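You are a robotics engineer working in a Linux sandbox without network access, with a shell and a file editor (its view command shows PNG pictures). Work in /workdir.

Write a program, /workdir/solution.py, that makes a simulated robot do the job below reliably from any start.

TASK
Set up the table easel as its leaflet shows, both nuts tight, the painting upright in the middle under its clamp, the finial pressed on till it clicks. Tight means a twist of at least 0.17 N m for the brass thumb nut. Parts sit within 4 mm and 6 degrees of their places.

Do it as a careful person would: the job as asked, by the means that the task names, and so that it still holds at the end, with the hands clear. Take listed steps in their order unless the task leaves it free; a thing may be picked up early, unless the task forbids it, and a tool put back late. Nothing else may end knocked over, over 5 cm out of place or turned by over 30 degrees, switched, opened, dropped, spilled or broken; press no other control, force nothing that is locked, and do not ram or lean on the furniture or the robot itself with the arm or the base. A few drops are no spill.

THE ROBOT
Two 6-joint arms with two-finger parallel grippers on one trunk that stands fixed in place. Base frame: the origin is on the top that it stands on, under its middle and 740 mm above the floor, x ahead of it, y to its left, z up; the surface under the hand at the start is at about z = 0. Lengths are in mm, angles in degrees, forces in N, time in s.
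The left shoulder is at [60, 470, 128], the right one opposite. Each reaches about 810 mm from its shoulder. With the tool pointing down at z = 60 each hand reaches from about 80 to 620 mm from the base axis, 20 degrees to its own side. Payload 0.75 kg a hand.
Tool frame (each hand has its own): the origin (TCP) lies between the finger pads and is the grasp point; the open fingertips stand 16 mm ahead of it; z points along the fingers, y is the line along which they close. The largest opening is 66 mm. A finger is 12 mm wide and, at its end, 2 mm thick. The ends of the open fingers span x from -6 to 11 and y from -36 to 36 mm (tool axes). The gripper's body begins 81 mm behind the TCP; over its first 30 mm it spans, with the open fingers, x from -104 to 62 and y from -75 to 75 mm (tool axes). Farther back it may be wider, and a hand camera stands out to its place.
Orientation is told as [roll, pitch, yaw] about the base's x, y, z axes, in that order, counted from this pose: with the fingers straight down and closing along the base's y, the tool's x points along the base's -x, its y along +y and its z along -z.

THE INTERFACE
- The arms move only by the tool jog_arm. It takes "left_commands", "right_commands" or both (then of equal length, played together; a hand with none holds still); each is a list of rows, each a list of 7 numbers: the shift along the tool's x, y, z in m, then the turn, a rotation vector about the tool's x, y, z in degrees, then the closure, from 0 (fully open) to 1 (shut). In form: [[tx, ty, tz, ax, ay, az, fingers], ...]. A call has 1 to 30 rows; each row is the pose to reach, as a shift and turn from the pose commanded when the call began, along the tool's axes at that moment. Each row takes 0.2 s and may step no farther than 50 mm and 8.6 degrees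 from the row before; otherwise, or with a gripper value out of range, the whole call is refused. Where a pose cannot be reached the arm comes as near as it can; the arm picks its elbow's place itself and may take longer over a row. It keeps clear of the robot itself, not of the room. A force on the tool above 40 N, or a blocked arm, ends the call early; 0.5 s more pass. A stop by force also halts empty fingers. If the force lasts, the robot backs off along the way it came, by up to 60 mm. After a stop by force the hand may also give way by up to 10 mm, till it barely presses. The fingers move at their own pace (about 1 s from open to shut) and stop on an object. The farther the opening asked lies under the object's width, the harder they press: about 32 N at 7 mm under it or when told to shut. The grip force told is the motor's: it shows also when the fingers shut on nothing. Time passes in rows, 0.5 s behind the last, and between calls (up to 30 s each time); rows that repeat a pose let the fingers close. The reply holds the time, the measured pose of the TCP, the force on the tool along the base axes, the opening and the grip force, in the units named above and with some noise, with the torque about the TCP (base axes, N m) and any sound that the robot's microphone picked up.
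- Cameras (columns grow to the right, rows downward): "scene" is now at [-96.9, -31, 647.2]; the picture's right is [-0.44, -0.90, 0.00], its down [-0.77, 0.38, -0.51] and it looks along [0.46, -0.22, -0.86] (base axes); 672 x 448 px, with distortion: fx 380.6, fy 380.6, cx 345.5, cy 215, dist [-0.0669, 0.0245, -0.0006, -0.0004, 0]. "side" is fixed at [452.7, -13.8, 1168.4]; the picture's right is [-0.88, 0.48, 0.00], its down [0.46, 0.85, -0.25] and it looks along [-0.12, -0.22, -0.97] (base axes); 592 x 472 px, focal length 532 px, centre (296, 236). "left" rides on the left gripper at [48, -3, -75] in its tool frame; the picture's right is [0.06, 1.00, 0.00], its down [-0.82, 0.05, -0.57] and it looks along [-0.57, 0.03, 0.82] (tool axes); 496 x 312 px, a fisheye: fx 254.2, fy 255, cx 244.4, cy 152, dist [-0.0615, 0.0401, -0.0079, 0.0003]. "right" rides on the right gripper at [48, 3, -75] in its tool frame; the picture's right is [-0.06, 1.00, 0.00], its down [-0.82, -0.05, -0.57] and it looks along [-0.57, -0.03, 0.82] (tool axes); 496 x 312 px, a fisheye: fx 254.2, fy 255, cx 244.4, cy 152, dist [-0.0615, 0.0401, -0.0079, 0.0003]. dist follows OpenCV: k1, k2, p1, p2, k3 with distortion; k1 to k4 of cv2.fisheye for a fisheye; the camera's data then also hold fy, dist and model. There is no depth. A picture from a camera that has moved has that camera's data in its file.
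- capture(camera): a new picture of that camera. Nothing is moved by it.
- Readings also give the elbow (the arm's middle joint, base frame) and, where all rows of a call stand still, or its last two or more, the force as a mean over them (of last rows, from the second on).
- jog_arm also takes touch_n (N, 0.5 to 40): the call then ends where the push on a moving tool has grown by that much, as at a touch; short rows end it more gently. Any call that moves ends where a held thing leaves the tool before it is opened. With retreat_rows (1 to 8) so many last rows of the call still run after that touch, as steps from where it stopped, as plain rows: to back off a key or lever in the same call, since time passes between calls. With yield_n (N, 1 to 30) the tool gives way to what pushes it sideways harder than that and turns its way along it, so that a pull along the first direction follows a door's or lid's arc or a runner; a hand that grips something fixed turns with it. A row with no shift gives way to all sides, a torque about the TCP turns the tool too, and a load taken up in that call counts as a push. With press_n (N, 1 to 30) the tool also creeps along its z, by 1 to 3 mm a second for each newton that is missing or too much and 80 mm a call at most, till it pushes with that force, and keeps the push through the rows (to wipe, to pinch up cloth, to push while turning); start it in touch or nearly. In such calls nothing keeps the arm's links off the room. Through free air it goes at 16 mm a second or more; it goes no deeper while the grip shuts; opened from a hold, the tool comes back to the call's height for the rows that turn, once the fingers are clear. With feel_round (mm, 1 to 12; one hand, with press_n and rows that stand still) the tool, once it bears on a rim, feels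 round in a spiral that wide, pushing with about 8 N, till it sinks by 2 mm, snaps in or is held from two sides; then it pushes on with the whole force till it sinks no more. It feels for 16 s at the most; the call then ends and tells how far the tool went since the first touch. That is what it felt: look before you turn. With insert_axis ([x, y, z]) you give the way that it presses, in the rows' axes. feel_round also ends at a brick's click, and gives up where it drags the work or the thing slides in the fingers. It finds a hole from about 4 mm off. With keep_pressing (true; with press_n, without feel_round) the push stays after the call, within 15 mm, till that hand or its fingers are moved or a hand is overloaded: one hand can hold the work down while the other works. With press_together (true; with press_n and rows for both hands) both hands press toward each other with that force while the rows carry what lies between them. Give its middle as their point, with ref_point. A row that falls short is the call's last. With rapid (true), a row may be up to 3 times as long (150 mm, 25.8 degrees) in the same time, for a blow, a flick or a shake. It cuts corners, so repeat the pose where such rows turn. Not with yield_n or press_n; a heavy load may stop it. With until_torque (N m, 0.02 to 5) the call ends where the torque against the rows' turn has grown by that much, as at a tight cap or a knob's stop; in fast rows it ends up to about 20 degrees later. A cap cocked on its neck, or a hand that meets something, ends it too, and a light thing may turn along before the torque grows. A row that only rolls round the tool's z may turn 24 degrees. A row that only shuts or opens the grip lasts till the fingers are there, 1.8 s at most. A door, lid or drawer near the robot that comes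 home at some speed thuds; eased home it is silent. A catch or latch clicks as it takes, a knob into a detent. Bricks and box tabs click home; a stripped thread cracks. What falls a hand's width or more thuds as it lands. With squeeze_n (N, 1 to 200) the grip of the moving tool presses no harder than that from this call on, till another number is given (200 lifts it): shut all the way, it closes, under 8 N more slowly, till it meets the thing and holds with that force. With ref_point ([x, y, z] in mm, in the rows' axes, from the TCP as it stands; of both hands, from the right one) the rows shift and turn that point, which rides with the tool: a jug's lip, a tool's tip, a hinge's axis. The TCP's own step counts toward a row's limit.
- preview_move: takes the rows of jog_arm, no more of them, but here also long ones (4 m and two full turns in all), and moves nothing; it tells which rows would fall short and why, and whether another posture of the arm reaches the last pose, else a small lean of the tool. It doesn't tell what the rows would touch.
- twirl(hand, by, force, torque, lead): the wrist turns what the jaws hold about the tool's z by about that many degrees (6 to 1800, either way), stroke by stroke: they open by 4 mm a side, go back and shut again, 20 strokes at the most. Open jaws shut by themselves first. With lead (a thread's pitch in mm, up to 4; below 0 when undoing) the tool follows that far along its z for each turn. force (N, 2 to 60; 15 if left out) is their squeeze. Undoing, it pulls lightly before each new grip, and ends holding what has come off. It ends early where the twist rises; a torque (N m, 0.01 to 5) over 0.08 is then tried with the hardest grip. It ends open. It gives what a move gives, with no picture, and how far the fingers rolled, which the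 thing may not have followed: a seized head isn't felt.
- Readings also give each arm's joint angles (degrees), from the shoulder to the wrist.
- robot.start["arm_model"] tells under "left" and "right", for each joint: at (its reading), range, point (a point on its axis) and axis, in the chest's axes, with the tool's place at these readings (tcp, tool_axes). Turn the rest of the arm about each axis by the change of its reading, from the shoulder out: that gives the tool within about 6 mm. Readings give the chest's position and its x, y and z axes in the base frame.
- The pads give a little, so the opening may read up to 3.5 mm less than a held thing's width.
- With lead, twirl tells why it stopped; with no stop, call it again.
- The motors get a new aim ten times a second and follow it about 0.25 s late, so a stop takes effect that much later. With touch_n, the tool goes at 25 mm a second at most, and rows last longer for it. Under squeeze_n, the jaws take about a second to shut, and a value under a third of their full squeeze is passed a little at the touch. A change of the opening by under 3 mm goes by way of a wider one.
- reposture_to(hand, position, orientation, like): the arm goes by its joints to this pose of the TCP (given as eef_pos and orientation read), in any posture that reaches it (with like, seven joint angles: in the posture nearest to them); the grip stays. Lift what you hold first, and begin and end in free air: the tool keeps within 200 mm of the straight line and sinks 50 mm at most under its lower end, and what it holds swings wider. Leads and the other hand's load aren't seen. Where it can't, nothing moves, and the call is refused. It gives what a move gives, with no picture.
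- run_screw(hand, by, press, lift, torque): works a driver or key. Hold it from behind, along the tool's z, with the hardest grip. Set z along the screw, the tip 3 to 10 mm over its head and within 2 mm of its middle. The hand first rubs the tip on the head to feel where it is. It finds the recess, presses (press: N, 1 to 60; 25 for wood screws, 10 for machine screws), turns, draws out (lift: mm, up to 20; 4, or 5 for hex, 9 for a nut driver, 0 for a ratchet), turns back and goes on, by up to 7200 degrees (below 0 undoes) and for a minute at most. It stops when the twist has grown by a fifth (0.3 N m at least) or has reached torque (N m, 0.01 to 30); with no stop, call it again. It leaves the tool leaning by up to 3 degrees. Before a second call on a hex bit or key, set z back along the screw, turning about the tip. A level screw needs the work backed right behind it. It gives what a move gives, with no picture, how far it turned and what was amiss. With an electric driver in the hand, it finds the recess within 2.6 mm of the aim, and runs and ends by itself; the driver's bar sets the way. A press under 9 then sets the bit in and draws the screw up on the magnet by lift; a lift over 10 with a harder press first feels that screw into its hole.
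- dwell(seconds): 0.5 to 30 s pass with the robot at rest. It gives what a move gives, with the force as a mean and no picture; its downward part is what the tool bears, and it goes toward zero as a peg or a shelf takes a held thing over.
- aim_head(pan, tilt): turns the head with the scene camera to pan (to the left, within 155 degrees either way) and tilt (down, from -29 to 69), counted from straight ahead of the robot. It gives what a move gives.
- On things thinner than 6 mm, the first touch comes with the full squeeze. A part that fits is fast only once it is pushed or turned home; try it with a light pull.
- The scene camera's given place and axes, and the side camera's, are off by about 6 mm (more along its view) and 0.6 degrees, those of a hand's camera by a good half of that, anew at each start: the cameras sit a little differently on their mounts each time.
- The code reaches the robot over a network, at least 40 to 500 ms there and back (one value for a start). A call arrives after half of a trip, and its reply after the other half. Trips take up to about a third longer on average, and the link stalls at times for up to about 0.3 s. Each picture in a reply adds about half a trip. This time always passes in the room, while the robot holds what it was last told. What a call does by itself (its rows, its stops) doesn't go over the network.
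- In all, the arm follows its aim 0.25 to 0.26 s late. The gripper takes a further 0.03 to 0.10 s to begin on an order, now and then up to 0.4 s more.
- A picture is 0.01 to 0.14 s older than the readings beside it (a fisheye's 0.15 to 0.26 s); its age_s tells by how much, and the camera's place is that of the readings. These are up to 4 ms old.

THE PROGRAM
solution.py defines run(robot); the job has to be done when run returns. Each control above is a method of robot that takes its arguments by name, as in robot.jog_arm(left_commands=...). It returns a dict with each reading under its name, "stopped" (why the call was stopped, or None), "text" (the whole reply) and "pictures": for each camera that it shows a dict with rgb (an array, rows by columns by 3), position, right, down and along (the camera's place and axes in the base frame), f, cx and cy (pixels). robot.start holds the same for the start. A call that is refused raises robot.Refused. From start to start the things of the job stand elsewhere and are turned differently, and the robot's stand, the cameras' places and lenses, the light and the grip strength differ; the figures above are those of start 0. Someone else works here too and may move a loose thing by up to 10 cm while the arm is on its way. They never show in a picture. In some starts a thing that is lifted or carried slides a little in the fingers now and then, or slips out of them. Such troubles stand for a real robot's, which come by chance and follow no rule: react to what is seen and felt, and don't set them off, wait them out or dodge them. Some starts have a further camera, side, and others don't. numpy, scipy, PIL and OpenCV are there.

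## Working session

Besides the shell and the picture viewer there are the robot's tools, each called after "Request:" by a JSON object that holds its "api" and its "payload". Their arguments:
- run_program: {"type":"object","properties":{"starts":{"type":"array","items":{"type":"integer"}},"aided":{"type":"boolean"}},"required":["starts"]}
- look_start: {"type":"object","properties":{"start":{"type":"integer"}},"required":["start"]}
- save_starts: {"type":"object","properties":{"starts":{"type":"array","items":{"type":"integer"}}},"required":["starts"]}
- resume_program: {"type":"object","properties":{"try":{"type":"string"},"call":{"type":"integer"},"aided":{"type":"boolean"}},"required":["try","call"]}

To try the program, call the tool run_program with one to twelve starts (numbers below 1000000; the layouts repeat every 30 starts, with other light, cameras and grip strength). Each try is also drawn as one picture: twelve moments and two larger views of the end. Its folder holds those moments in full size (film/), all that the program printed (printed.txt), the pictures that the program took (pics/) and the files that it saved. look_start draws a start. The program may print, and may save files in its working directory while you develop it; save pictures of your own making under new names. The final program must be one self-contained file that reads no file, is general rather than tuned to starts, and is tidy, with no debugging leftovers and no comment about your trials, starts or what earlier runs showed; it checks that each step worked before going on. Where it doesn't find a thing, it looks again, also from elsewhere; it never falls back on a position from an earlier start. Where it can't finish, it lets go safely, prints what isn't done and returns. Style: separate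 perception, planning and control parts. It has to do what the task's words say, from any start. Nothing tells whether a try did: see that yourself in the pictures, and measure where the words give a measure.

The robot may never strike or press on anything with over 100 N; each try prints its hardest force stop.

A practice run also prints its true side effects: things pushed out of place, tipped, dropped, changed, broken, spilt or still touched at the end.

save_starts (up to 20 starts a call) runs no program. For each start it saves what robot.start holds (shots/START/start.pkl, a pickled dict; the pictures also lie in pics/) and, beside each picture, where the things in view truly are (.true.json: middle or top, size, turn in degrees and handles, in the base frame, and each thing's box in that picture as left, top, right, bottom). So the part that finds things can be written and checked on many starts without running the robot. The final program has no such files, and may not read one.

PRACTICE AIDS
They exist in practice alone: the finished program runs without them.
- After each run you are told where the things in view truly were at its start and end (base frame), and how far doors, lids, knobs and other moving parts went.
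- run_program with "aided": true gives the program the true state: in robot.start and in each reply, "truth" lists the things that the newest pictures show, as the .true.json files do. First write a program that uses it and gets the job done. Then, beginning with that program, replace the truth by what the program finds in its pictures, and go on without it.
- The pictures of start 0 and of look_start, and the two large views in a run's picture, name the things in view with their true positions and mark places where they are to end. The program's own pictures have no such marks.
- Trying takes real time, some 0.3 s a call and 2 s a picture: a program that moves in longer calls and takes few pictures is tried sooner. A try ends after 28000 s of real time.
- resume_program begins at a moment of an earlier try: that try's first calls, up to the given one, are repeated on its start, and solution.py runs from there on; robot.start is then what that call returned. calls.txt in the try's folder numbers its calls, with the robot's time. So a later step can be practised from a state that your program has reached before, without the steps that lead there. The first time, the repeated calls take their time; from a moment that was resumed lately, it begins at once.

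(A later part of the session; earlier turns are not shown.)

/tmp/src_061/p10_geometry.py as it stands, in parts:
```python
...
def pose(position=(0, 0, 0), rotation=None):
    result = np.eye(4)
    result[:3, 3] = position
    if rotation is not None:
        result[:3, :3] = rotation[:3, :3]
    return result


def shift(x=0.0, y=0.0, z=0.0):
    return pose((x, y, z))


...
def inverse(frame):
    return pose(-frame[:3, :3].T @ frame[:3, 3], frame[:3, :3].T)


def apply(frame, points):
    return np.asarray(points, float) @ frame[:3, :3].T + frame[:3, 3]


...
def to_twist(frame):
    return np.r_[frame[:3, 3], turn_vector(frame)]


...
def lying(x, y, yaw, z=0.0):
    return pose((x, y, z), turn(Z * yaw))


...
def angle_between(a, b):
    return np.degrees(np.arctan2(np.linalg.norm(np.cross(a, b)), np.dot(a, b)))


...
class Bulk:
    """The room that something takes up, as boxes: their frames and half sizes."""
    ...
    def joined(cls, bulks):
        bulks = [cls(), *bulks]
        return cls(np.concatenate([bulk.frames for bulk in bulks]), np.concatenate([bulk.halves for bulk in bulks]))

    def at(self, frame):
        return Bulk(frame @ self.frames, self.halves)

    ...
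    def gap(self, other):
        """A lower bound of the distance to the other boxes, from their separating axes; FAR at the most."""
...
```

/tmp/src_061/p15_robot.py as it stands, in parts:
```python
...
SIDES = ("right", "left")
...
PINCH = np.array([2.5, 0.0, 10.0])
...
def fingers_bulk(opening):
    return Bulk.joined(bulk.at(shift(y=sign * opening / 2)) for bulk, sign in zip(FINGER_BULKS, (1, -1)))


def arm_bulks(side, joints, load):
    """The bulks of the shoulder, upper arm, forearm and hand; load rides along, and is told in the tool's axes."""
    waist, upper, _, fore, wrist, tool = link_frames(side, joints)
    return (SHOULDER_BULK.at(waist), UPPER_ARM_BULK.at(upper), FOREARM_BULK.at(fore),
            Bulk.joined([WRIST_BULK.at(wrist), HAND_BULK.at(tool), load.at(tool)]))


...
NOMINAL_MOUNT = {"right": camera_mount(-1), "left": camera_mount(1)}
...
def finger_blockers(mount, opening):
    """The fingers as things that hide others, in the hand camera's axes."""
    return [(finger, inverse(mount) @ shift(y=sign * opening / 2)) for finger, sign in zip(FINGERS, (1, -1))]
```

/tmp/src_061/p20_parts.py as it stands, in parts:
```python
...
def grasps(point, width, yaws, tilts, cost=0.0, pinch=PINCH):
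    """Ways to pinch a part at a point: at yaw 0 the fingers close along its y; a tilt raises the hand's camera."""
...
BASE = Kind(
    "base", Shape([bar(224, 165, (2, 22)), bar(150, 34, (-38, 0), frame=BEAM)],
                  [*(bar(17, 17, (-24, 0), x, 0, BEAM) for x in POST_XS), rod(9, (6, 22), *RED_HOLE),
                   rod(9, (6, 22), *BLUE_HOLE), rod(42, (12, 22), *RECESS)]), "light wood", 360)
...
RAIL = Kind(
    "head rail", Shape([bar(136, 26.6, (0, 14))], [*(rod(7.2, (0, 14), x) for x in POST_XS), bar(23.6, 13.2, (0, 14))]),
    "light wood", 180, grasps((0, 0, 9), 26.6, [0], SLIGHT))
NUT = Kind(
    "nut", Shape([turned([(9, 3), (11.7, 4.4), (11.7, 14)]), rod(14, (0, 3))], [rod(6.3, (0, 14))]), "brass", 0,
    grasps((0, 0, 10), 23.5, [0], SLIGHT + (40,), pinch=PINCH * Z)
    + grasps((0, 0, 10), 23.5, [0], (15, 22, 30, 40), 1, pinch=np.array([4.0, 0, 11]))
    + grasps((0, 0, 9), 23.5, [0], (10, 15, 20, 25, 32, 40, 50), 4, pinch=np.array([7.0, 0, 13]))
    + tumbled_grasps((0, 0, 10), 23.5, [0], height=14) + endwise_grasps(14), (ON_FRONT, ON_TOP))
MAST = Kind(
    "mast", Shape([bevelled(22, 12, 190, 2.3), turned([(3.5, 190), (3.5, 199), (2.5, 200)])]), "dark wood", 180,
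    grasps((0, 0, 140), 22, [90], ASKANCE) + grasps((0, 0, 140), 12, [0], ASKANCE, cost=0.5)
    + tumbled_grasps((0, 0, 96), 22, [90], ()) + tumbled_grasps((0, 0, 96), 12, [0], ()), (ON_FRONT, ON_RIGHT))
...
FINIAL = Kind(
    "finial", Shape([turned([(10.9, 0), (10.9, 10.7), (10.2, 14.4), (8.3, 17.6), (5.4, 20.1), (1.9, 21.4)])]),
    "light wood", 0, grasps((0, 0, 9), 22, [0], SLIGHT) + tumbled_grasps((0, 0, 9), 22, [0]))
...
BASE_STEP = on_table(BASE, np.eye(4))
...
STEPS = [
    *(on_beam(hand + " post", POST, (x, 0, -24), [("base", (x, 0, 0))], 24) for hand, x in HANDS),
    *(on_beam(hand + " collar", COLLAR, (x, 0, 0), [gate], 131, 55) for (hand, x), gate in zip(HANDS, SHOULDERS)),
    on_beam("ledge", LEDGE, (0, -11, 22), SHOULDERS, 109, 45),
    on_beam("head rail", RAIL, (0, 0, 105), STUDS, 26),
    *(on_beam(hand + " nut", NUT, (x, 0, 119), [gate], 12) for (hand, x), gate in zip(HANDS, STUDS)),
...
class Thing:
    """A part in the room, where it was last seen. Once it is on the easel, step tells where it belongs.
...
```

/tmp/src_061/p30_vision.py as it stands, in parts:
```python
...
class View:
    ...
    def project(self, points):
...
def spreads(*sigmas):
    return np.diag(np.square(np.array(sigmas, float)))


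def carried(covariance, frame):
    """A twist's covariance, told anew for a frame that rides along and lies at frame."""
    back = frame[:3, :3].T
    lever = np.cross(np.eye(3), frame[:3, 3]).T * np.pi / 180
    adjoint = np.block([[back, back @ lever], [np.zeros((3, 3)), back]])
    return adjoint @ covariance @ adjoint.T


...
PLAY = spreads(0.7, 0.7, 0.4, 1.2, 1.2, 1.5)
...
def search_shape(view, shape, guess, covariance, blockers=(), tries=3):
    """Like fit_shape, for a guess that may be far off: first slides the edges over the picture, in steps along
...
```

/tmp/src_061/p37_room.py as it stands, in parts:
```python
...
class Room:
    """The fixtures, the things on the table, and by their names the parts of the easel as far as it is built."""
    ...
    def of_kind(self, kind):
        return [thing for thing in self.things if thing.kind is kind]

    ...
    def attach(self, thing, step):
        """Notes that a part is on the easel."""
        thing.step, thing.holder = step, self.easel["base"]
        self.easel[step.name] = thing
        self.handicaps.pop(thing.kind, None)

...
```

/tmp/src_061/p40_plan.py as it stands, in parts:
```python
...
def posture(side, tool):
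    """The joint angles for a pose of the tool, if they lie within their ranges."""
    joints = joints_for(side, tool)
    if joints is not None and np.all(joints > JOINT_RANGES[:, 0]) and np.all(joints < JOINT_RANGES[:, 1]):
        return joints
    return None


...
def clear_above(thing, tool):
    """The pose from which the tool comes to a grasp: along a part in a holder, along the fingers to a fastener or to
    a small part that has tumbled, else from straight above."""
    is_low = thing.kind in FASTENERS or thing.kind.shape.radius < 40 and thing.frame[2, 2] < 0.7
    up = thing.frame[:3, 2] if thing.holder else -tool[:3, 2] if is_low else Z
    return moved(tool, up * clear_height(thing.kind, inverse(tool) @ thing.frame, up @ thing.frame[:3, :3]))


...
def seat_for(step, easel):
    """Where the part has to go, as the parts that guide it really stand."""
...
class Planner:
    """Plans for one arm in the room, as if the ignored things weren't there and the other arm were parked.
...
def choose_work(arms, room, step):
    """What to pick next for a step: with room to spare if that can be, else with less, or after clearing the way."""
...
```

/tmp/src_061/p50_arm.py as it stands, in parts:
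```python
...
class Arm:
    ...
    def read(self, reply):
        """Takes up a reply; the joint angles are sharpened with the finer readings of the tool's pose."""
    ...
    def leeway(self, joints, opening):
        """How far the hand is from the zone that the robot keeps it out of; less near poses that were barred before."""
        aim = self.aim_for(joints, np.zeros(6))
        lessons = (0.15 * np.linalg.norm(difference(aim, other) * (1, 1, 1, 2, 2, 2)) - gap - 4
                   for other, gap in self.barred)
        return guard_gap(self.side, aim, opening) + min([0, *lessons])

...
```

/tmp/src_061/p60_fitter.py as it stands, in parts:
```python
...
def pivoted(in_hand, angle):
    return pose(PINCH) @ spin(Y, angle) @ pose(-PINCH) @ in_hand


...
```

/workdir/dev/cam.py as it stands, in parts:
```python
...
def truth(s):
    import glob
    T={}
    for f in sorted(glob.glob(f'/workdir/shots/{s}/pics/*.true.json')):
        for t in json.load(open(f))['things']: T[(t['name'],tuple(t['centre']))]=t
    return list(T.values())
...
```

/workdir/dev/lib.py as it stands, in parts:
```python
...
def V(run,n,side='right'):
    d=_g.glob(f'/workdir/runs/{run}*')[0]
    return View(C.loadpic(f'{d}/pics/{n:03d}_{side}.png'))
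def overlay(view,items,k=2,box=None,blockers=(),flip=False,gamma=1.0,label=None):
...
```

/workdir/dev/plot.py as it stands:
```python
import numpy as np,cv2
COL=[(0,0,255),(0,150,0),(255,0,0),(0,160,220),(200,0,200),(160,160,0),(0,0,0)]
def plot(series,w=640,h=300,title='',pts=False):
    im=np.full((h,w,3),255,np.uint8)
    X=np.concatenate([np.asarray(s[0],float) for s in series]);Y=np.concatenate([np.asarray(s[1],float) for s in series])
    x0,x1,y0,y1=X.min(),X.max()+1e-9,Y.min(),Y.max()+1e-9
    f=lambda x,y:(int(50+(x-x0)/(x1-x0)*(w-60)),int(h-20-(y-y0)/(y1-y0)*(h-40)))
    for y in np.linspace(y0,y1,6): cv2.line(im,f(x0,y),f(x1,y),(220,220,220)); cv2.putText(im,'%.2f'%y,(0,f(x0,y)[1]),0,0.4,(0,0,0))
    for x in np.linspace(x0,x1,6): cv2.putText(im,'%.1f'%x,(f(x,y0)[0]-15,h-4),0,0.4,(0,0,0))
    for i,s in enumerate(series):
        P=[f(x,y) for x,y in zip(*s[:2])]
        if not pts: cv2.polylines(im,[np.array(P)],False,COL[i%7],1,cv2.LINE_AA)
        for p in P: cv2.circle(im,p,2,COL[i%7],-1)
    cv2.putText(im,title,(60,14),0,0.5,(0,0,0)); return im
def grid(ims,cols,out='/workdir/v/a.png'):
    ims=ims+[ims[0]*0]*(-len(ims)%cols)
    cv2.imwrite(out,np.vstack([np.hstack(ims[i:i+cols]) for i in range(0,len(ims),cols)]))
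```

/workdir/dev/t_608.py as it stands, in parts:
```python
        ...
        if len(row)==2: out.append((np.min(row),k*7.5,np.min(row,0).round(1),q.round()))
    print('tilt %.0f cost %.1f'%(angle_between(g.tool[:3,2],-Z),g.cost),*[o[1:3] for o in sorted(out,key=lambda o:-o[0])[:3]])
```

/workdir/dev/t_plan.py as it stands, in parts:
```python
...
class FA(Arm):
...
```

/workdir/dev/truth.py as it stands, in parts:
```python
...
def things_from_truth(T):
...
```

View /workdir/runs/061_start674/film.png

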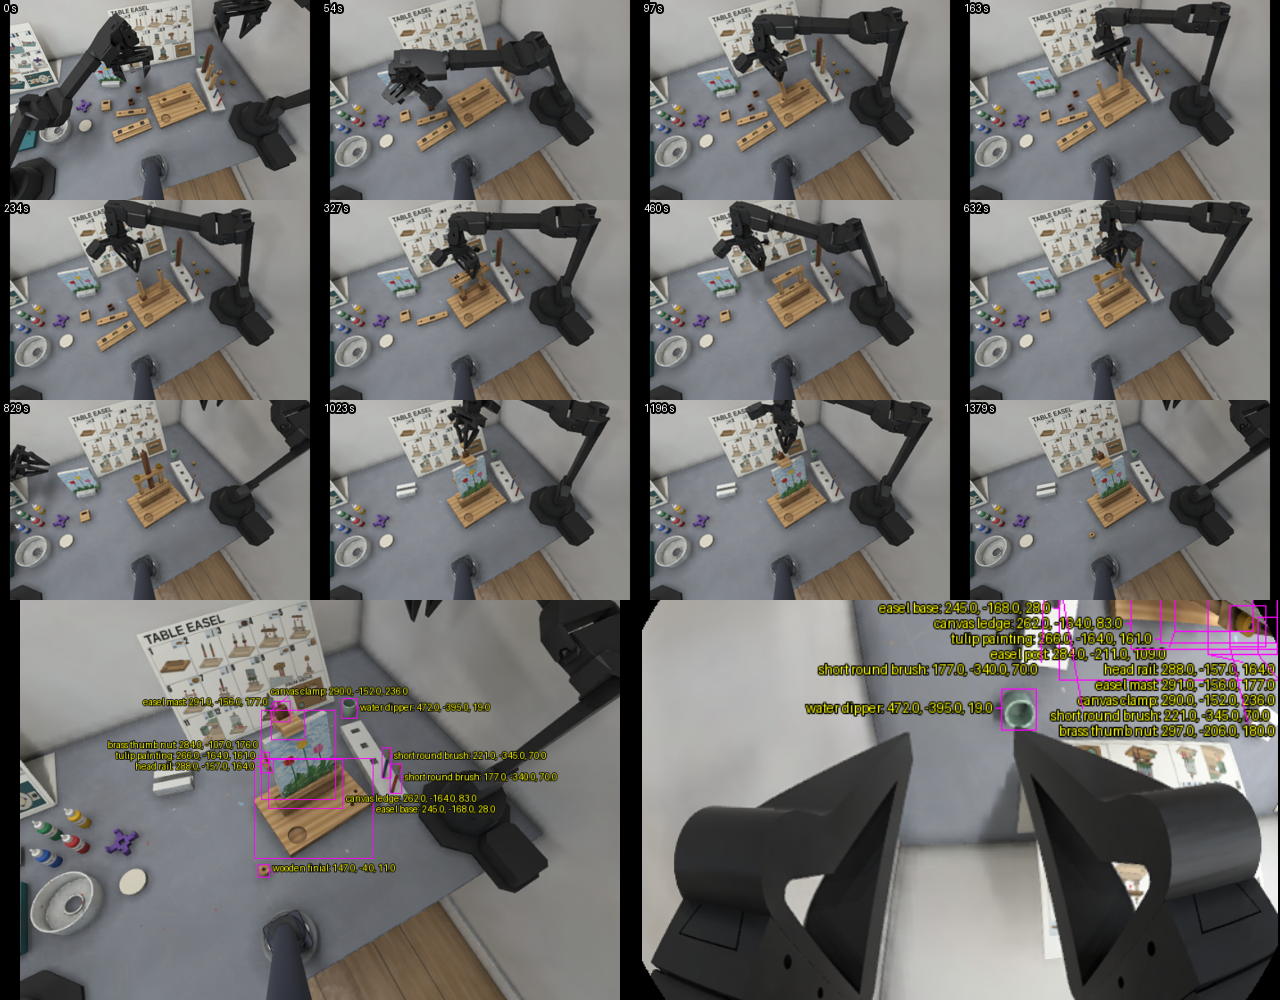

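```bash
cd /workdir; cat > /tmp/t674.py <<'EOF'
import sys; sys.path.insert(0,'/workdir/dev')
from lib import *
base=Thing(BASE,lying(245,-168,-83)); ims=[]
for n in (262,267,269,271,336,352,354,400,408,417,429,432,434,459,474,476,511,525,532,534,551,553,556,566,577,583,600,606):
    v=V('061_start674',n); v.blockers=finger_blockers(NOMINAL_MOUNT['right'],66)
    parts=[Thing(s.kind,base.frame@s.place) for s in STEPS[:6]]
    g=inverse(v.pose)@base.frame; bl=lambda but:v.blockers+[(t.kind.shape,inverse(v.pose)@t.frame) for t in parts if t is not but]
    f=search_shape(v,BASE.shape,g,carried(spreads(6,6,4,2.5,2.5,2.5),g),bl(None),6); v.pose=base.frame@inverse(f.frame)
    r=parts[5]; g=inverse(v.pose)@r.frame; h=search_shape(v,RAIL.shape,g,spreads(3,2,1.5,.5,1.5,.5),bl(r),5)
    print(n,'base %.2f/%d rail %.2f/%d'%(f.share,f.count,h.share,h.count),to_twist(inverse(g)@h.frame).round(1),flush=True)
    ims.append(cv2.resize(overlay(v,[(BASE.shape,f.frame),(RAIL.shape,g)],2,flip=True,label=str(n),blockers=v.blockers),(280,176),interpolation=cv2.INTER_AREA))
cv2.imwrite('v/a.png',np.vstack([np.hstack(ims[i:i+7]) for i in range(0,28,7)]))
EOF
cat > /tmp/t680.py <<'EOF'
import sys,time; sys.argv=['x']; src=open('/workdir/dev/t_plan.py').read(); exec(src[:src.index('rng=')])
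room=Room(); room.things=things_from_truth(C.truth(20)); base=room.of_kind(BASE)[0]; base.step=BASE_STEP; room.easel['base']=base
room.wall,room.wall_margin=lying(250,-645,0),8; arms={k:FA(k,np.zeros(6)) for k in SIDES}; arm=arms['right']
for st in STEPS[:7]:
    th=[t for t in room.of_kind(st.kind) if t.step is None][-1]; th.frame=seat_for(st,room.easel); room.attach(th,st)
th=[t for t in room.of_kind(NUT) if t.step is None][0]; th.frame=shift(131,-406)
p=choose_work(arms,room,STEPS[7]); print('plan',p.cost,p.thing and (p.thing.kind.name,p.side,p.spot is not None))
p=Planner(arm,room,th,play=9); op=32.5
for g in NUT.grasps[5:]:
    out=[]
    for k,like in enumerate(NUT.turns[::2]):
        tool=th.frame@like@g.tool; row=[]
        for T in (tool,clear_above(th,tool)):
            q=posture('right',T)
            if q is None or tool[2,2]>-.2: break
            sh,up,fo,ha=arm_bulks('right',q,Bulk())
            row.append((Bulk.joined([up,fo,ha]).gap(p.obstacles),ha.gap(Bulk.joined([sh,up])),arm.leeway(q,op)+2,fingers_bulk(op).at(T).gap(p.obstacles)+2.5))
        if len(row)==2: out.append((np.min(row),k*15,np.min(row,0).round(1),q.round()))
    if out: print('tilt %.0f cost %.1f'%(angle_between(g.tool[:3,2],-Z),g.cost),*[o[1:3] for o in sorted(out,key=lambda o:-o[0])[:1]])
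EOF
python3 /tmp/t680.py > /tmp/o680.txt 2>&1 & python3 /tmp/t674.py; wait; cat /tmp/o680.txt; sed -n 60,95p src/p15_robot.py; ls runs/061_start680/pics | grep png | sed 's/_.*//' | tail -25 | tr '\n' ' '
```

```text
262 base 0.72/88 rail 0.86/149 [ 0.9  3.2  0.5 -0.1 -0.1  0.5]
267 base 0.96/156 rail 0.95/216 [-0.2  2.  -0.1  0.1 -0.4  0.1]
269 base 0.82/297 rail 0.00/0 [0. 0. 0. 0. 0. 0.]
271 base 0.75/200 rail 0.00/0 [0. 0. 0. 0. 0. 0.]
336 base 0.82/186 rail 0.46/57 [ 0.4  2.3 -0.2 -0.2 -0.9 -0.2]
352 base 0.96/118 rail 0.81/163 [ 0.8  2.3  1.1 -0.1  1.2 -0.3]
354 base 0.98/40 rail 0.00/0 [0. 0. 0. 0. 0. 0.]
400 base 0.81/101 rail 0.73/182 [ 0.7  1.7  0.3 -0.2  0.1 -0.6]
408 base 0.87/100 rail 0.70/176 [ 1.2  1.5  0.  -0.1  0.2 -0.5]
417 base 0.84/107 rail 0.70/176 [ 0.3  1.9  0.1 -0.3  0.  -0.6]
429 base 0.87/62 rail 0.85/110 [ 0.9  3.  -0.2 -0.2  0.6  0.1]
432 base 0.93/116 rail 0.00/0 [0. 0. 0. 0. 0. 0.]
434 base 0.61/11 rail 0.00/0 [0. 0. 0. 0. 0. 0.]
459 base 0.58/215 rail 0.53/135 [ 2.  -1.7  0.2 -0.  -0.2 -0.3]
474 base 0.61/197 rail 0.44/107 [ 2.7 -0.1 -0.4  0.2  0.  -0.3]
476 base 0.58/182 rail 0.39/91 [ 1.8 -2.2 -0.4  0.  -0.2 -0.5]
plan inf None
tilt 15 cost 1.4 (45, array([  3.3,  29.4, -19. ,  -3.5]))
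tilt 28 cost 1.6 (255, array([ 15. ,  10.9, -27.6,  -5. ]))
tilt 22 cost 1.6 (45, array([-10.1,  40.8, -14.8,  -3.1]))
tilt 30 cost 1.9 (45, array([-10.7,  54.3, -11.1,  -2.8]))
tilt 40 cost 2.1 (45, array([-10.7,  60. , -10.9,  -2.8]))
tilt 10 cost 4.3 (45, array([ 11.8,  24.9, -19. ,  -2.7]))
tilt 15 cost 4.4 (45, array([  0. ,  32.8, -15.7,  -2.7]))
tilt 20 cost 4.6 (45, array([-10.1,  41. , -12.6,  -2. ]))
tilt 25 cost 4.7 (45, array([-10.1,  49.4,  -9.6,  -1.4]))
tilt 32 cost 4.9 (60, array([  4.9,  58.4, -10.1,  -3.8]))
tilt 40 cost 5.1 (60, array([  4.9,  60. , -10. ,  -4.1]))
tilt 40 cost 5.1 (45, array([-10.7,  60. , -12.7,  -3.9]))
tilt 50 cost 5.4 (60, array([-1.3, 60. , -9.9, -6.3]))
tilt 50 cost 6.8 (285, array([ 30.7,  40.3, -31.8,  -5. ]))


def octagon(width, zs):
    strip = Bulk.of([(-width / 2, width / 2), (-0.21 * width, 0.21 * width), zs])
    return Bulk.joined(strip.at(spin(Z, yaw)) for yaw in (0, 45, 90, 135))


SHOULDER_BULK = Bulk.of([(-28, 28), (-48, 48), (-58, 26)])
UPPER_ARM_BULK = Bulk.of([(-18, 18), (-20, 20), (70, 318)], [(4, 101), (-54, 54), (264, 334)])
FOREARM_BULK = Bulk.of([(0, 200), (-45, 45), (-32, 32)], [(200, 325), (-48, 48), (-35, 35)])
WRIST_BULK = Bulk.of([(-25, 75), (-42, 42), (-45, 45)])
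PEDESTAL_BULK = Bulk.joined([octagon(194, (-128, -118)), octagon(136, (-128, -56)),
                             Bulk.of([(-190, 0), (-50, 50), (-128, -70)])])
# The zone round the pedestal that carried parts have to stay out of.
GUARDED_BULK = Bulk.of(*([(-x, x), (-y, y), (-128, -46)] for x, y in ((100, 45), (88, 70), (60, 89))))
HAND_BULK = Bulk.of([(-32, 32), (-45, 45), (-111, -78)], [(-22, 22), (-75, 75), (-111, -78)],
                    [(-40, 30), (-32, 32), (-170, -111)], [(-106, -32), (-25, 25), (-142, -88)],
                    [(-58, -32), (-34, 34), (-142, -88)], [(20, 64), (-13, 13), (-96, -67)])
FINGER_SLICES = np.array([[(-4, 10), (0, 5), (8, 17)], [(-8, 13), (0.5, 10), (-3, 8)],
                          [(-13, 16), (1.5, 16), (-16, -3)], [(-19, 20), (3, 24), (-32, -16)],
                          [(-26, 27), (4, 42), (-80, -32)]], float)
FINGER_BULKS = [Bulk.of(*(FINGER_SLICES * np.array([1, sign, 1])[:, None])) for sign in (1, -1)]
# Half of the hand as the robot guards it: centres and radii.
FINGER_BALLS = np.array([(4, 1, 10, 17), (-2, 7, -27, 31), (22, 22, -46, 16)], float)
BODY_BALLS = np.array([(0, 59, -94, 36), (-10, 0, -107, 70)], float)


def guard_gap(side, aim, opening):
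    """About how far the hand, as it is commanded, is from the zone round its pedestal that it is kept out of."""
    balls = np.r_[FINGER_BALLS + (0, opening / 2, 0, 0), BODY_BALLS]
    balls = np.r_[balls, balls * (1, -1, 1, 1)]
    centres = apply(aim, balls[:, :3])
    beside = np.linalg.norm(np.maximum(np.abs(centres[:, :2] - SHOULDER[side][:2]) - (35, 24), 0), axis=1)
    beside, over = beside - 65 + 0.44 * np.maximum(35 - centres[:, 2], 0), centres[:, 2] - 78
    outside = np.hypot(np.maximum(beside, 0), np.maximum(over, 0))
    return np.min(outside + np.minimum(np.maximum(beside, over), 0) - balls[:, 3])
284 289 291 293 303 308 312 324 331 342 350 358 365 379 381 383 385 388 390 393 395 398 400 403 405 Traceback (most recent call last):
  File "/tmp/t674.py", line 5, in <module>
    v=V('061_start674',n); v.blockers=finger_blockers(NOMINAL_MOUNT['right'],66)
  File "/workdir/dev/lib.py", line 10, in V
    return View(C.loadpic(f'{d}/pics/{n:03d}_{side}.png'))
                ~~~~~~~~~^^^^^^^^^^^^^^^^^^^^^^^^^^^^^^^^
  File "/workdir/dev/cam.py", line 50, in loadpic
    p=json.load(open(path[:-4]+'.json')); p['rgb']=cv2.imread(path)[:,:,::-1].copy(); return p
                ~~~~^^^^^^^^^^^^^^^^^^^
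FileNotFoundError: [Errno 2] No such file or directory: '/workdir/runs/061_start674/pics/511_right.json'
```

View /workdir/v/a.png

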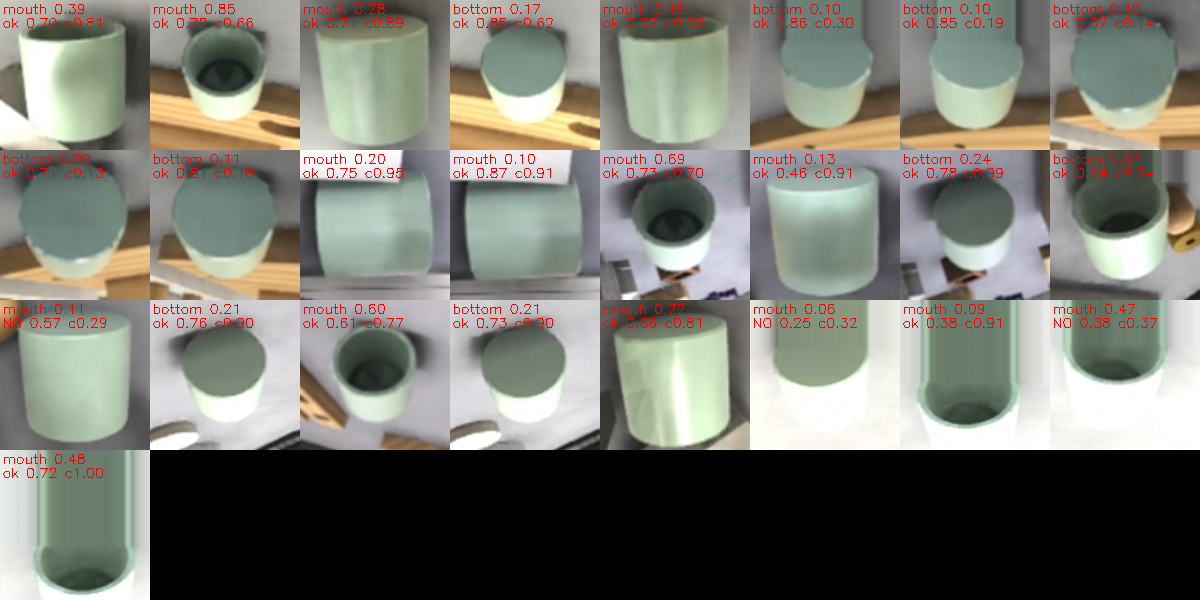

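```bash
cd /workdir; python3 - <<'EOF'
import cv2,glob,numpy as np
ims=[]
for n in (511,525,532,551,556,572,577,581,583,600,606,617,624,630,642,649):
    f=glob.glob(f'runs/061_start674/pics/{n:03d}_*.png')[0]; im=cv2.imread(f)[::-1,::-1].copy(); im=cv2.resize(im,(372,234)); cv2.putText(im,f.split('/')[-1][:5],(3,15),0,.5,(0,0,255),2); ims.append(im)
cv2.imwrite('v/b.png',np.vstack([np.hstack(ims[i:i+4]) for i in range(0,16,4)]))
EOF
grep -n "^PLAY\|^STUCK\|^STEADY\|^NUDGED\|^UNCENTRED" src/*.py; grep -n -A14 "def push" src/p50_arm.py
```

```text
src/p30_vision.py:184:NUDGED = spreads(6, 6, 0.1, 0.05, 0.05, 4)
src/p30_vision.py:185:STEADY = spreads(1, 1, 0.1, 0.05, 0.05, 0.4)
src/p30_vision.py:187:PLAY = spreads(0.7, 0.7, 0.4, 1.2, 1.2, 1.5)
src/p30_vision.py:188:STUCK = spreads(1, 1, 9, 2, 2, 2)
src/p30_vision.py:189:UNCENTRED = spreads(4.5, 1, 5, 2, 0.7, 1)
192:    def push(self, line, height, mouth=np.eye(4), pace=1.7):
193-        """Moves a frame on the held part to a height on a line's z, maybe against something; tells where it got to."""
194-        self.move(line @ shift(z=height) @ inverse(self.in_hand @ mouth), pace=pace, is_free=False)
195-        return self.miss(line, self.in_hand @ mouth)
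196-
197-    def roll(self, angle, **options):
198-        """Turns the wrist alone."""
199-        count = int(abs(angle) / 23) + 1
200-        self.jog([self.aim @ spin(Z, angle * (i + 1) / count) for i in range(count)], **options)
201-
202-    def set_opening(self, opening):
203-        """The fingers go there during the next move."""
204-        self.closure = float(np.clip(1 - opening / FULL_OPENING, 0, 1))
205-
206-    def open_to(self, opening):
```

View /workdir/v/b.png

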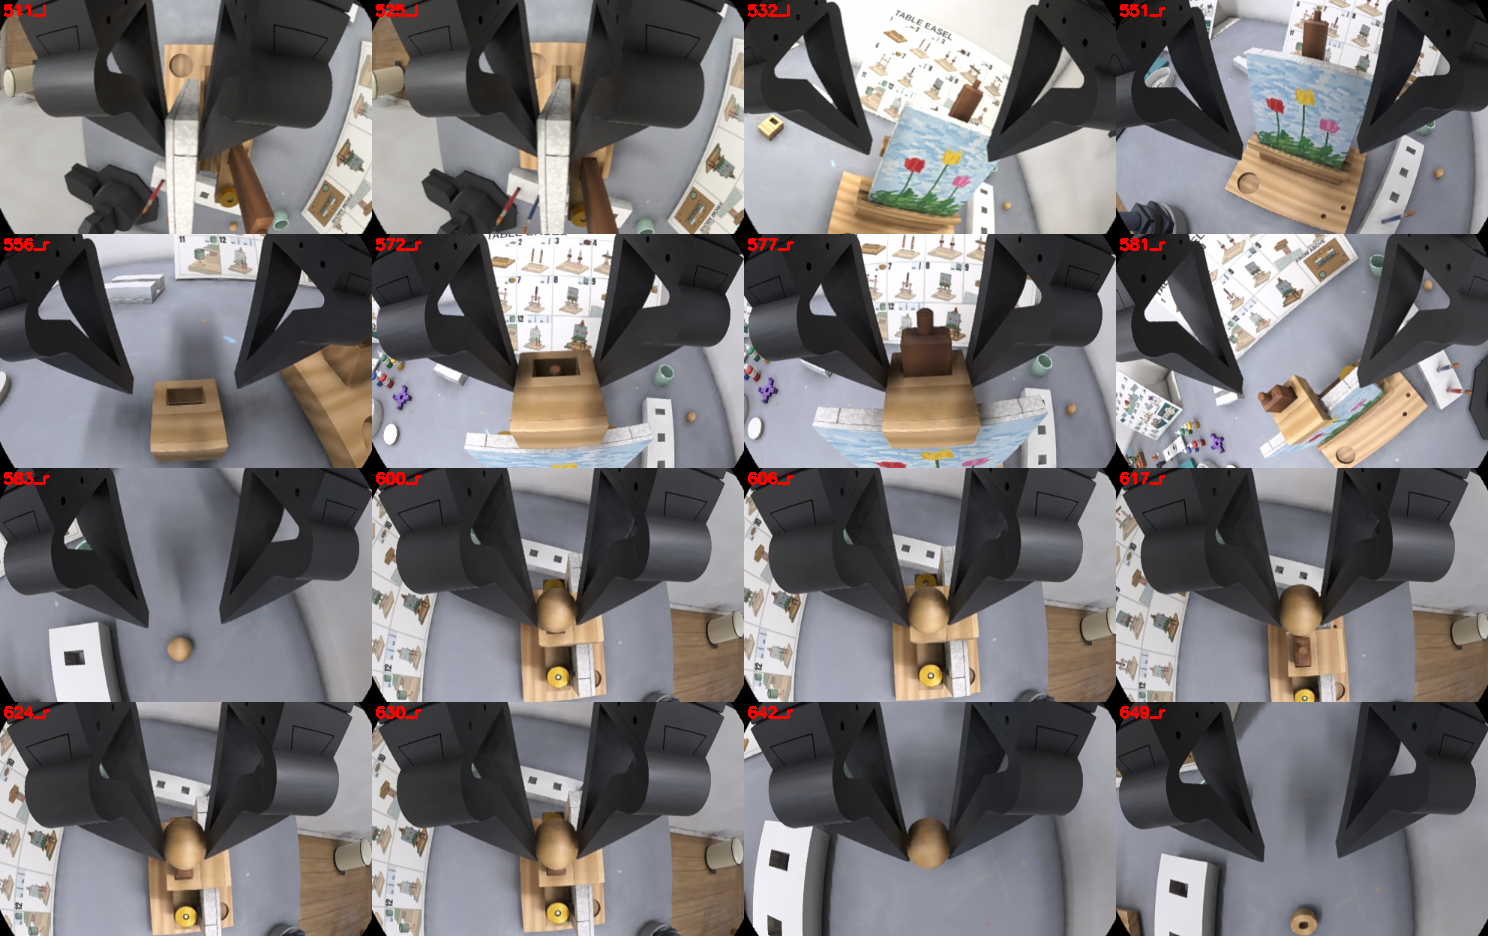

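```bash
cd /workdir; cat > /tmp/t674.py <<'EOF'
import os; os.environ['OMP_NUM_THREADS']=os.environ['OPENBLAS_NUM_THREADS']='1'
import sys; sys.path.insert(0,'/workdir/dev')
from lib import *
base=Thing(BASE,lying(245,-168,-83)); ims=[]
for n,op in ((551,66),(581,66),(594,21),(600,21),(606,21),(617,21)):
    v=V('061_start674',n); v.blockers=finger_blockers(NOMINAL_MOUNT['right'],op)
    parts=[Thing(s.kind,base.frame@s.place) for s in STEPS[:11]]
    g=inverse(v.pose)@base.frame; bl=lambda but:v.blockers+[(t.kind.shape,inverse(v.pose)@t.frame) for t in parts if t is not but]
    f=search_shape(v,BASE.shape,g,carried(spreads(3,3,3,2.5,2.5,2.5),g),bl(None),4); v.pose=base.frame@inverse(f.frame)
    r=parts[8]; g=inverse(v.pose)@r.frame; h=search_shape(v,MAST.shape,g,PLAY,bl(r),3)
    print(n,'base %.2f/%d mast %.2f/%d'%(f.share,f.count,h.share,h.count),apply(inverse(g)@h.frame,200*Z).round(1),flush=True)
    ims.append(cv2.resize(overlay(v,[(BASE.shape,f.frame),(MAST.shape,g),(MAST.shape,h.frame)],2,flip=True,label=str(n),blockers=bl(r)),(744,468),interpolation=cv2.INTER_AREA)[:,120:620])
cv2.imwrite('v/b.png',np.vstack([np.hstack(ims[i:i+3]) for i in (0,3)]))
EOF
timeout 60 python3 /tmp/t674.py; sed -n 535,570p runs/061_start674/calls.txt | tr '\n' ';'
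```

```text
551 base 0.80/265 mast 0.89/50 [  1.3   3.9 200.1]
581 base 0.86/182 mast 0.82/58 [  0.4   6.  199.9]
594 base 0.73/103 mast 0.70/42 [  1.6   4.9 199.9]
600 base 0.82/123 mast 0.23/16 [  0.1   0.5 200. ]
606 base 0.86/106 mast 0.22/21 [  4.1  -3.  200. ]
617 base 0.82/111 mast 0.59/37 [  9.3   4.5 199.7]
535 969.0 s capture;536 969.5 s preview_move;537 971.3 s jog_arm;538 972.6 s jog_arm;539 974.1 s jog_arm;540 975.5 s jog_arm;541 977.0 s jog_arm;542 981.7 s jog_arm;543 981.9 s capture;544 984.8 s jog_arm;545 986.0 s jog_arm;546 987.1 s jog_arm;547 989.0 s jog_arm;548 990.4 s jog_arm;549 990.6 s capture;550 992.3 s jog_arm;551 993.5 s jog_arm;552 995.4 s jog_arm;553 997.4 s jog_arm;554 999.1 s jog_arm;555 999.3 s capture;556 1001.0 s jog_arm;557 1002.8 s jog_arm;558 1004.7 s jog_arm;559 1006.6 s jog_arm;560 1008.6 s jog_arm;561 1010.1 s jog_arm;562 1011.3 s jog_arm;563 1013.0 s jog_arm;564 1014.9 s jog_arm;565 1016.7 s jog_arm;566 1017.0 s capture;567 1019.7 s jog_arm;568 1020.8 s jog_arm;569 1022.8 s jog_arm;570 1024.9 s jog_arm;
```

View /workdir/v/b.png

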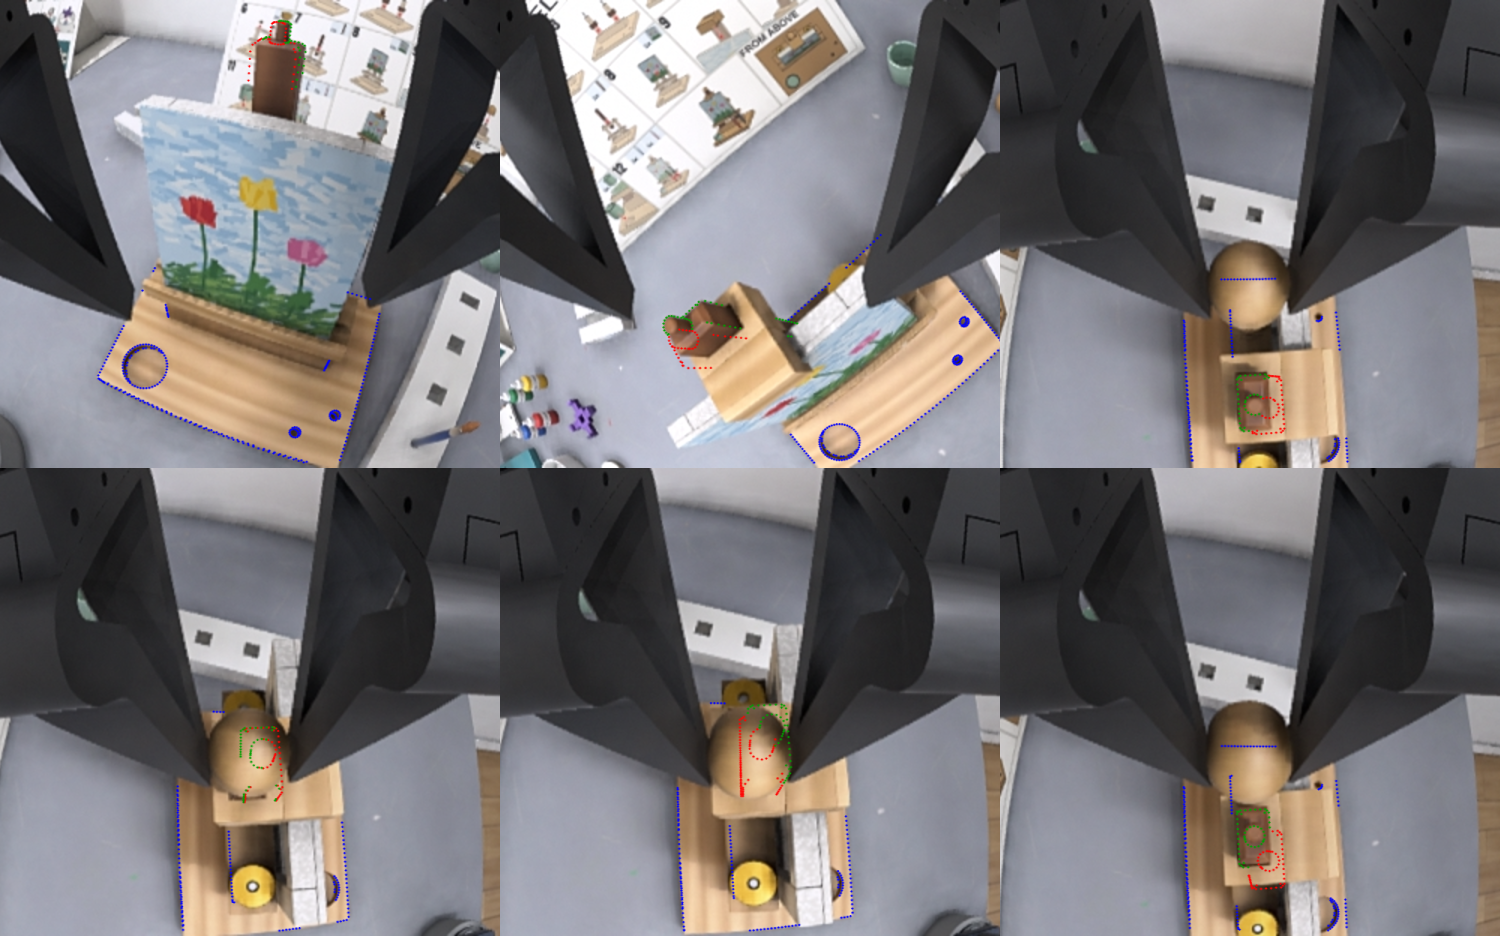

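```bash
cd /workdir; cat > /tmp/tp.py <<'EOF'
import os; os.environ['OMP_NUM_THREADS']=os.environ['OPENBLAS_NUM_THREADS']='1'
import sys; sys.path.insert(0,'/workdir/dev')
from lib import *
M=NOMINAL_MOUNT['right']; ims=[]; ih=None
for n in (594,600,606,617,624,642):
    v=V('061_start674',n); v.blockers=finger_blockers(M,21)
    if ih is None:
        fs=[search_shape(v,FINIAL.shape,inverse(M)@inverse(g.tool),spreads(3,3,3,1,1,1),v.blockers,6) for g in FINIAL.grasps[:1]]
        ih=M@max(fs,key=lambda f:f.evidence).frame
    out=[]
    for a in range(-80,81,20):
        fr=pivoted(ih,a); f=search_shape(v,FINIAL.shape,inverse(M)@fr,carried(spreads(1,.3,1,1,4,1),pose(-PINCH)@fr),v.blockers,2); out.append((f,a))
    print(n,' '.join('%d:%.0f(%.2f)'%(a,f.evidence,f.share) for f,a in out),flush=True)
    u=v.project(apply(inverse(M)@ih,9*Z)[None])[0]; ims.append(cv2.resize(cv2.getRectSubPix((255*(v.rgb[:,:,::-1]/255)**.7).astype(np.uint8),(100,100),tuple(map(float,u))),(250,250),interpolation=cv2.INTER_CUBIC)[::-1,::-1])
cv2.imwrite('v/b.png',np.hstack(ims))
EOF
timeout 60 python3 /tmp/tp.py
```

```text
594 -80:-2(0.44) -60:2(0.54) -40:8(0.75) -20:13(0.91) 0:7(0.69) 20:0(0.51) 40:1(0.52) 60:3(0.59) 80:-5(0.41)
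600 -80:-4(0.41) -60:1(0.54) -40:5(0.66) -20:7(0.70) 0:5(0.66) 20:-1(0.47) 40:-1(0.48) 60:3(0.56) 80:-5(0.41)
606 -80:3(0.58) -60:8(0.71) -40:10(0.79) -20:3(0.58) 0:6(0.65) 20:0(0.51) 40:1(0.53) 60:4(0.60) 80:-4(0.42)
617 -80:12(0.83) -60:10(0.77) -40:-1(0.47) -20:3(0.58) 0:-2(0.46) 20:5(0.64) 40:4(0.60) 60:1(0.54) 80:-7(0.35)
624 -80:6(0.68) -60:7(0.69) -40:-4(0.39) -20:0(0.50) 0:-2(0.43) 20:1(0.53) 40:1(0.52) 60:-1(0.47) 80:-13(0.22)
642 -80:12(0.83) -60:16(0.94) -40:1(0.53) -20:2(0.57) 0:0(0.51) 20:8(0.71) 40:2(0.55) 60:2(0.56) 80:-8(0.34)
```

View /workdir/v/b.png

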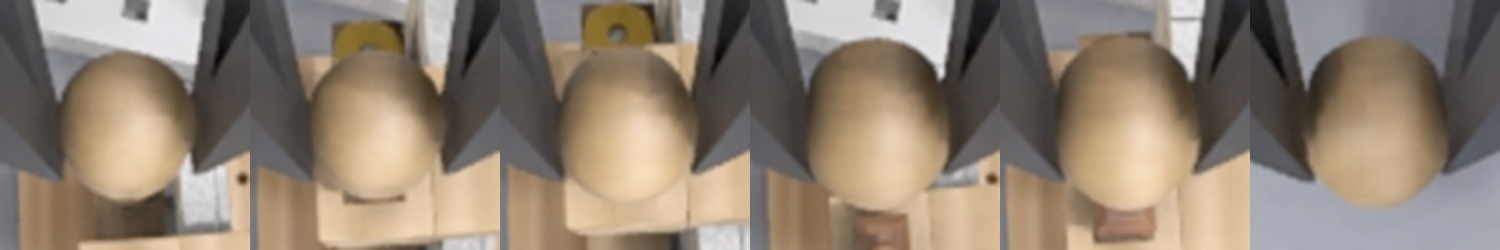

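```bash
cd /workdir; cmp solution.py /tmp/solution_061.py && echo unchanged
```

```text
unchanged
```

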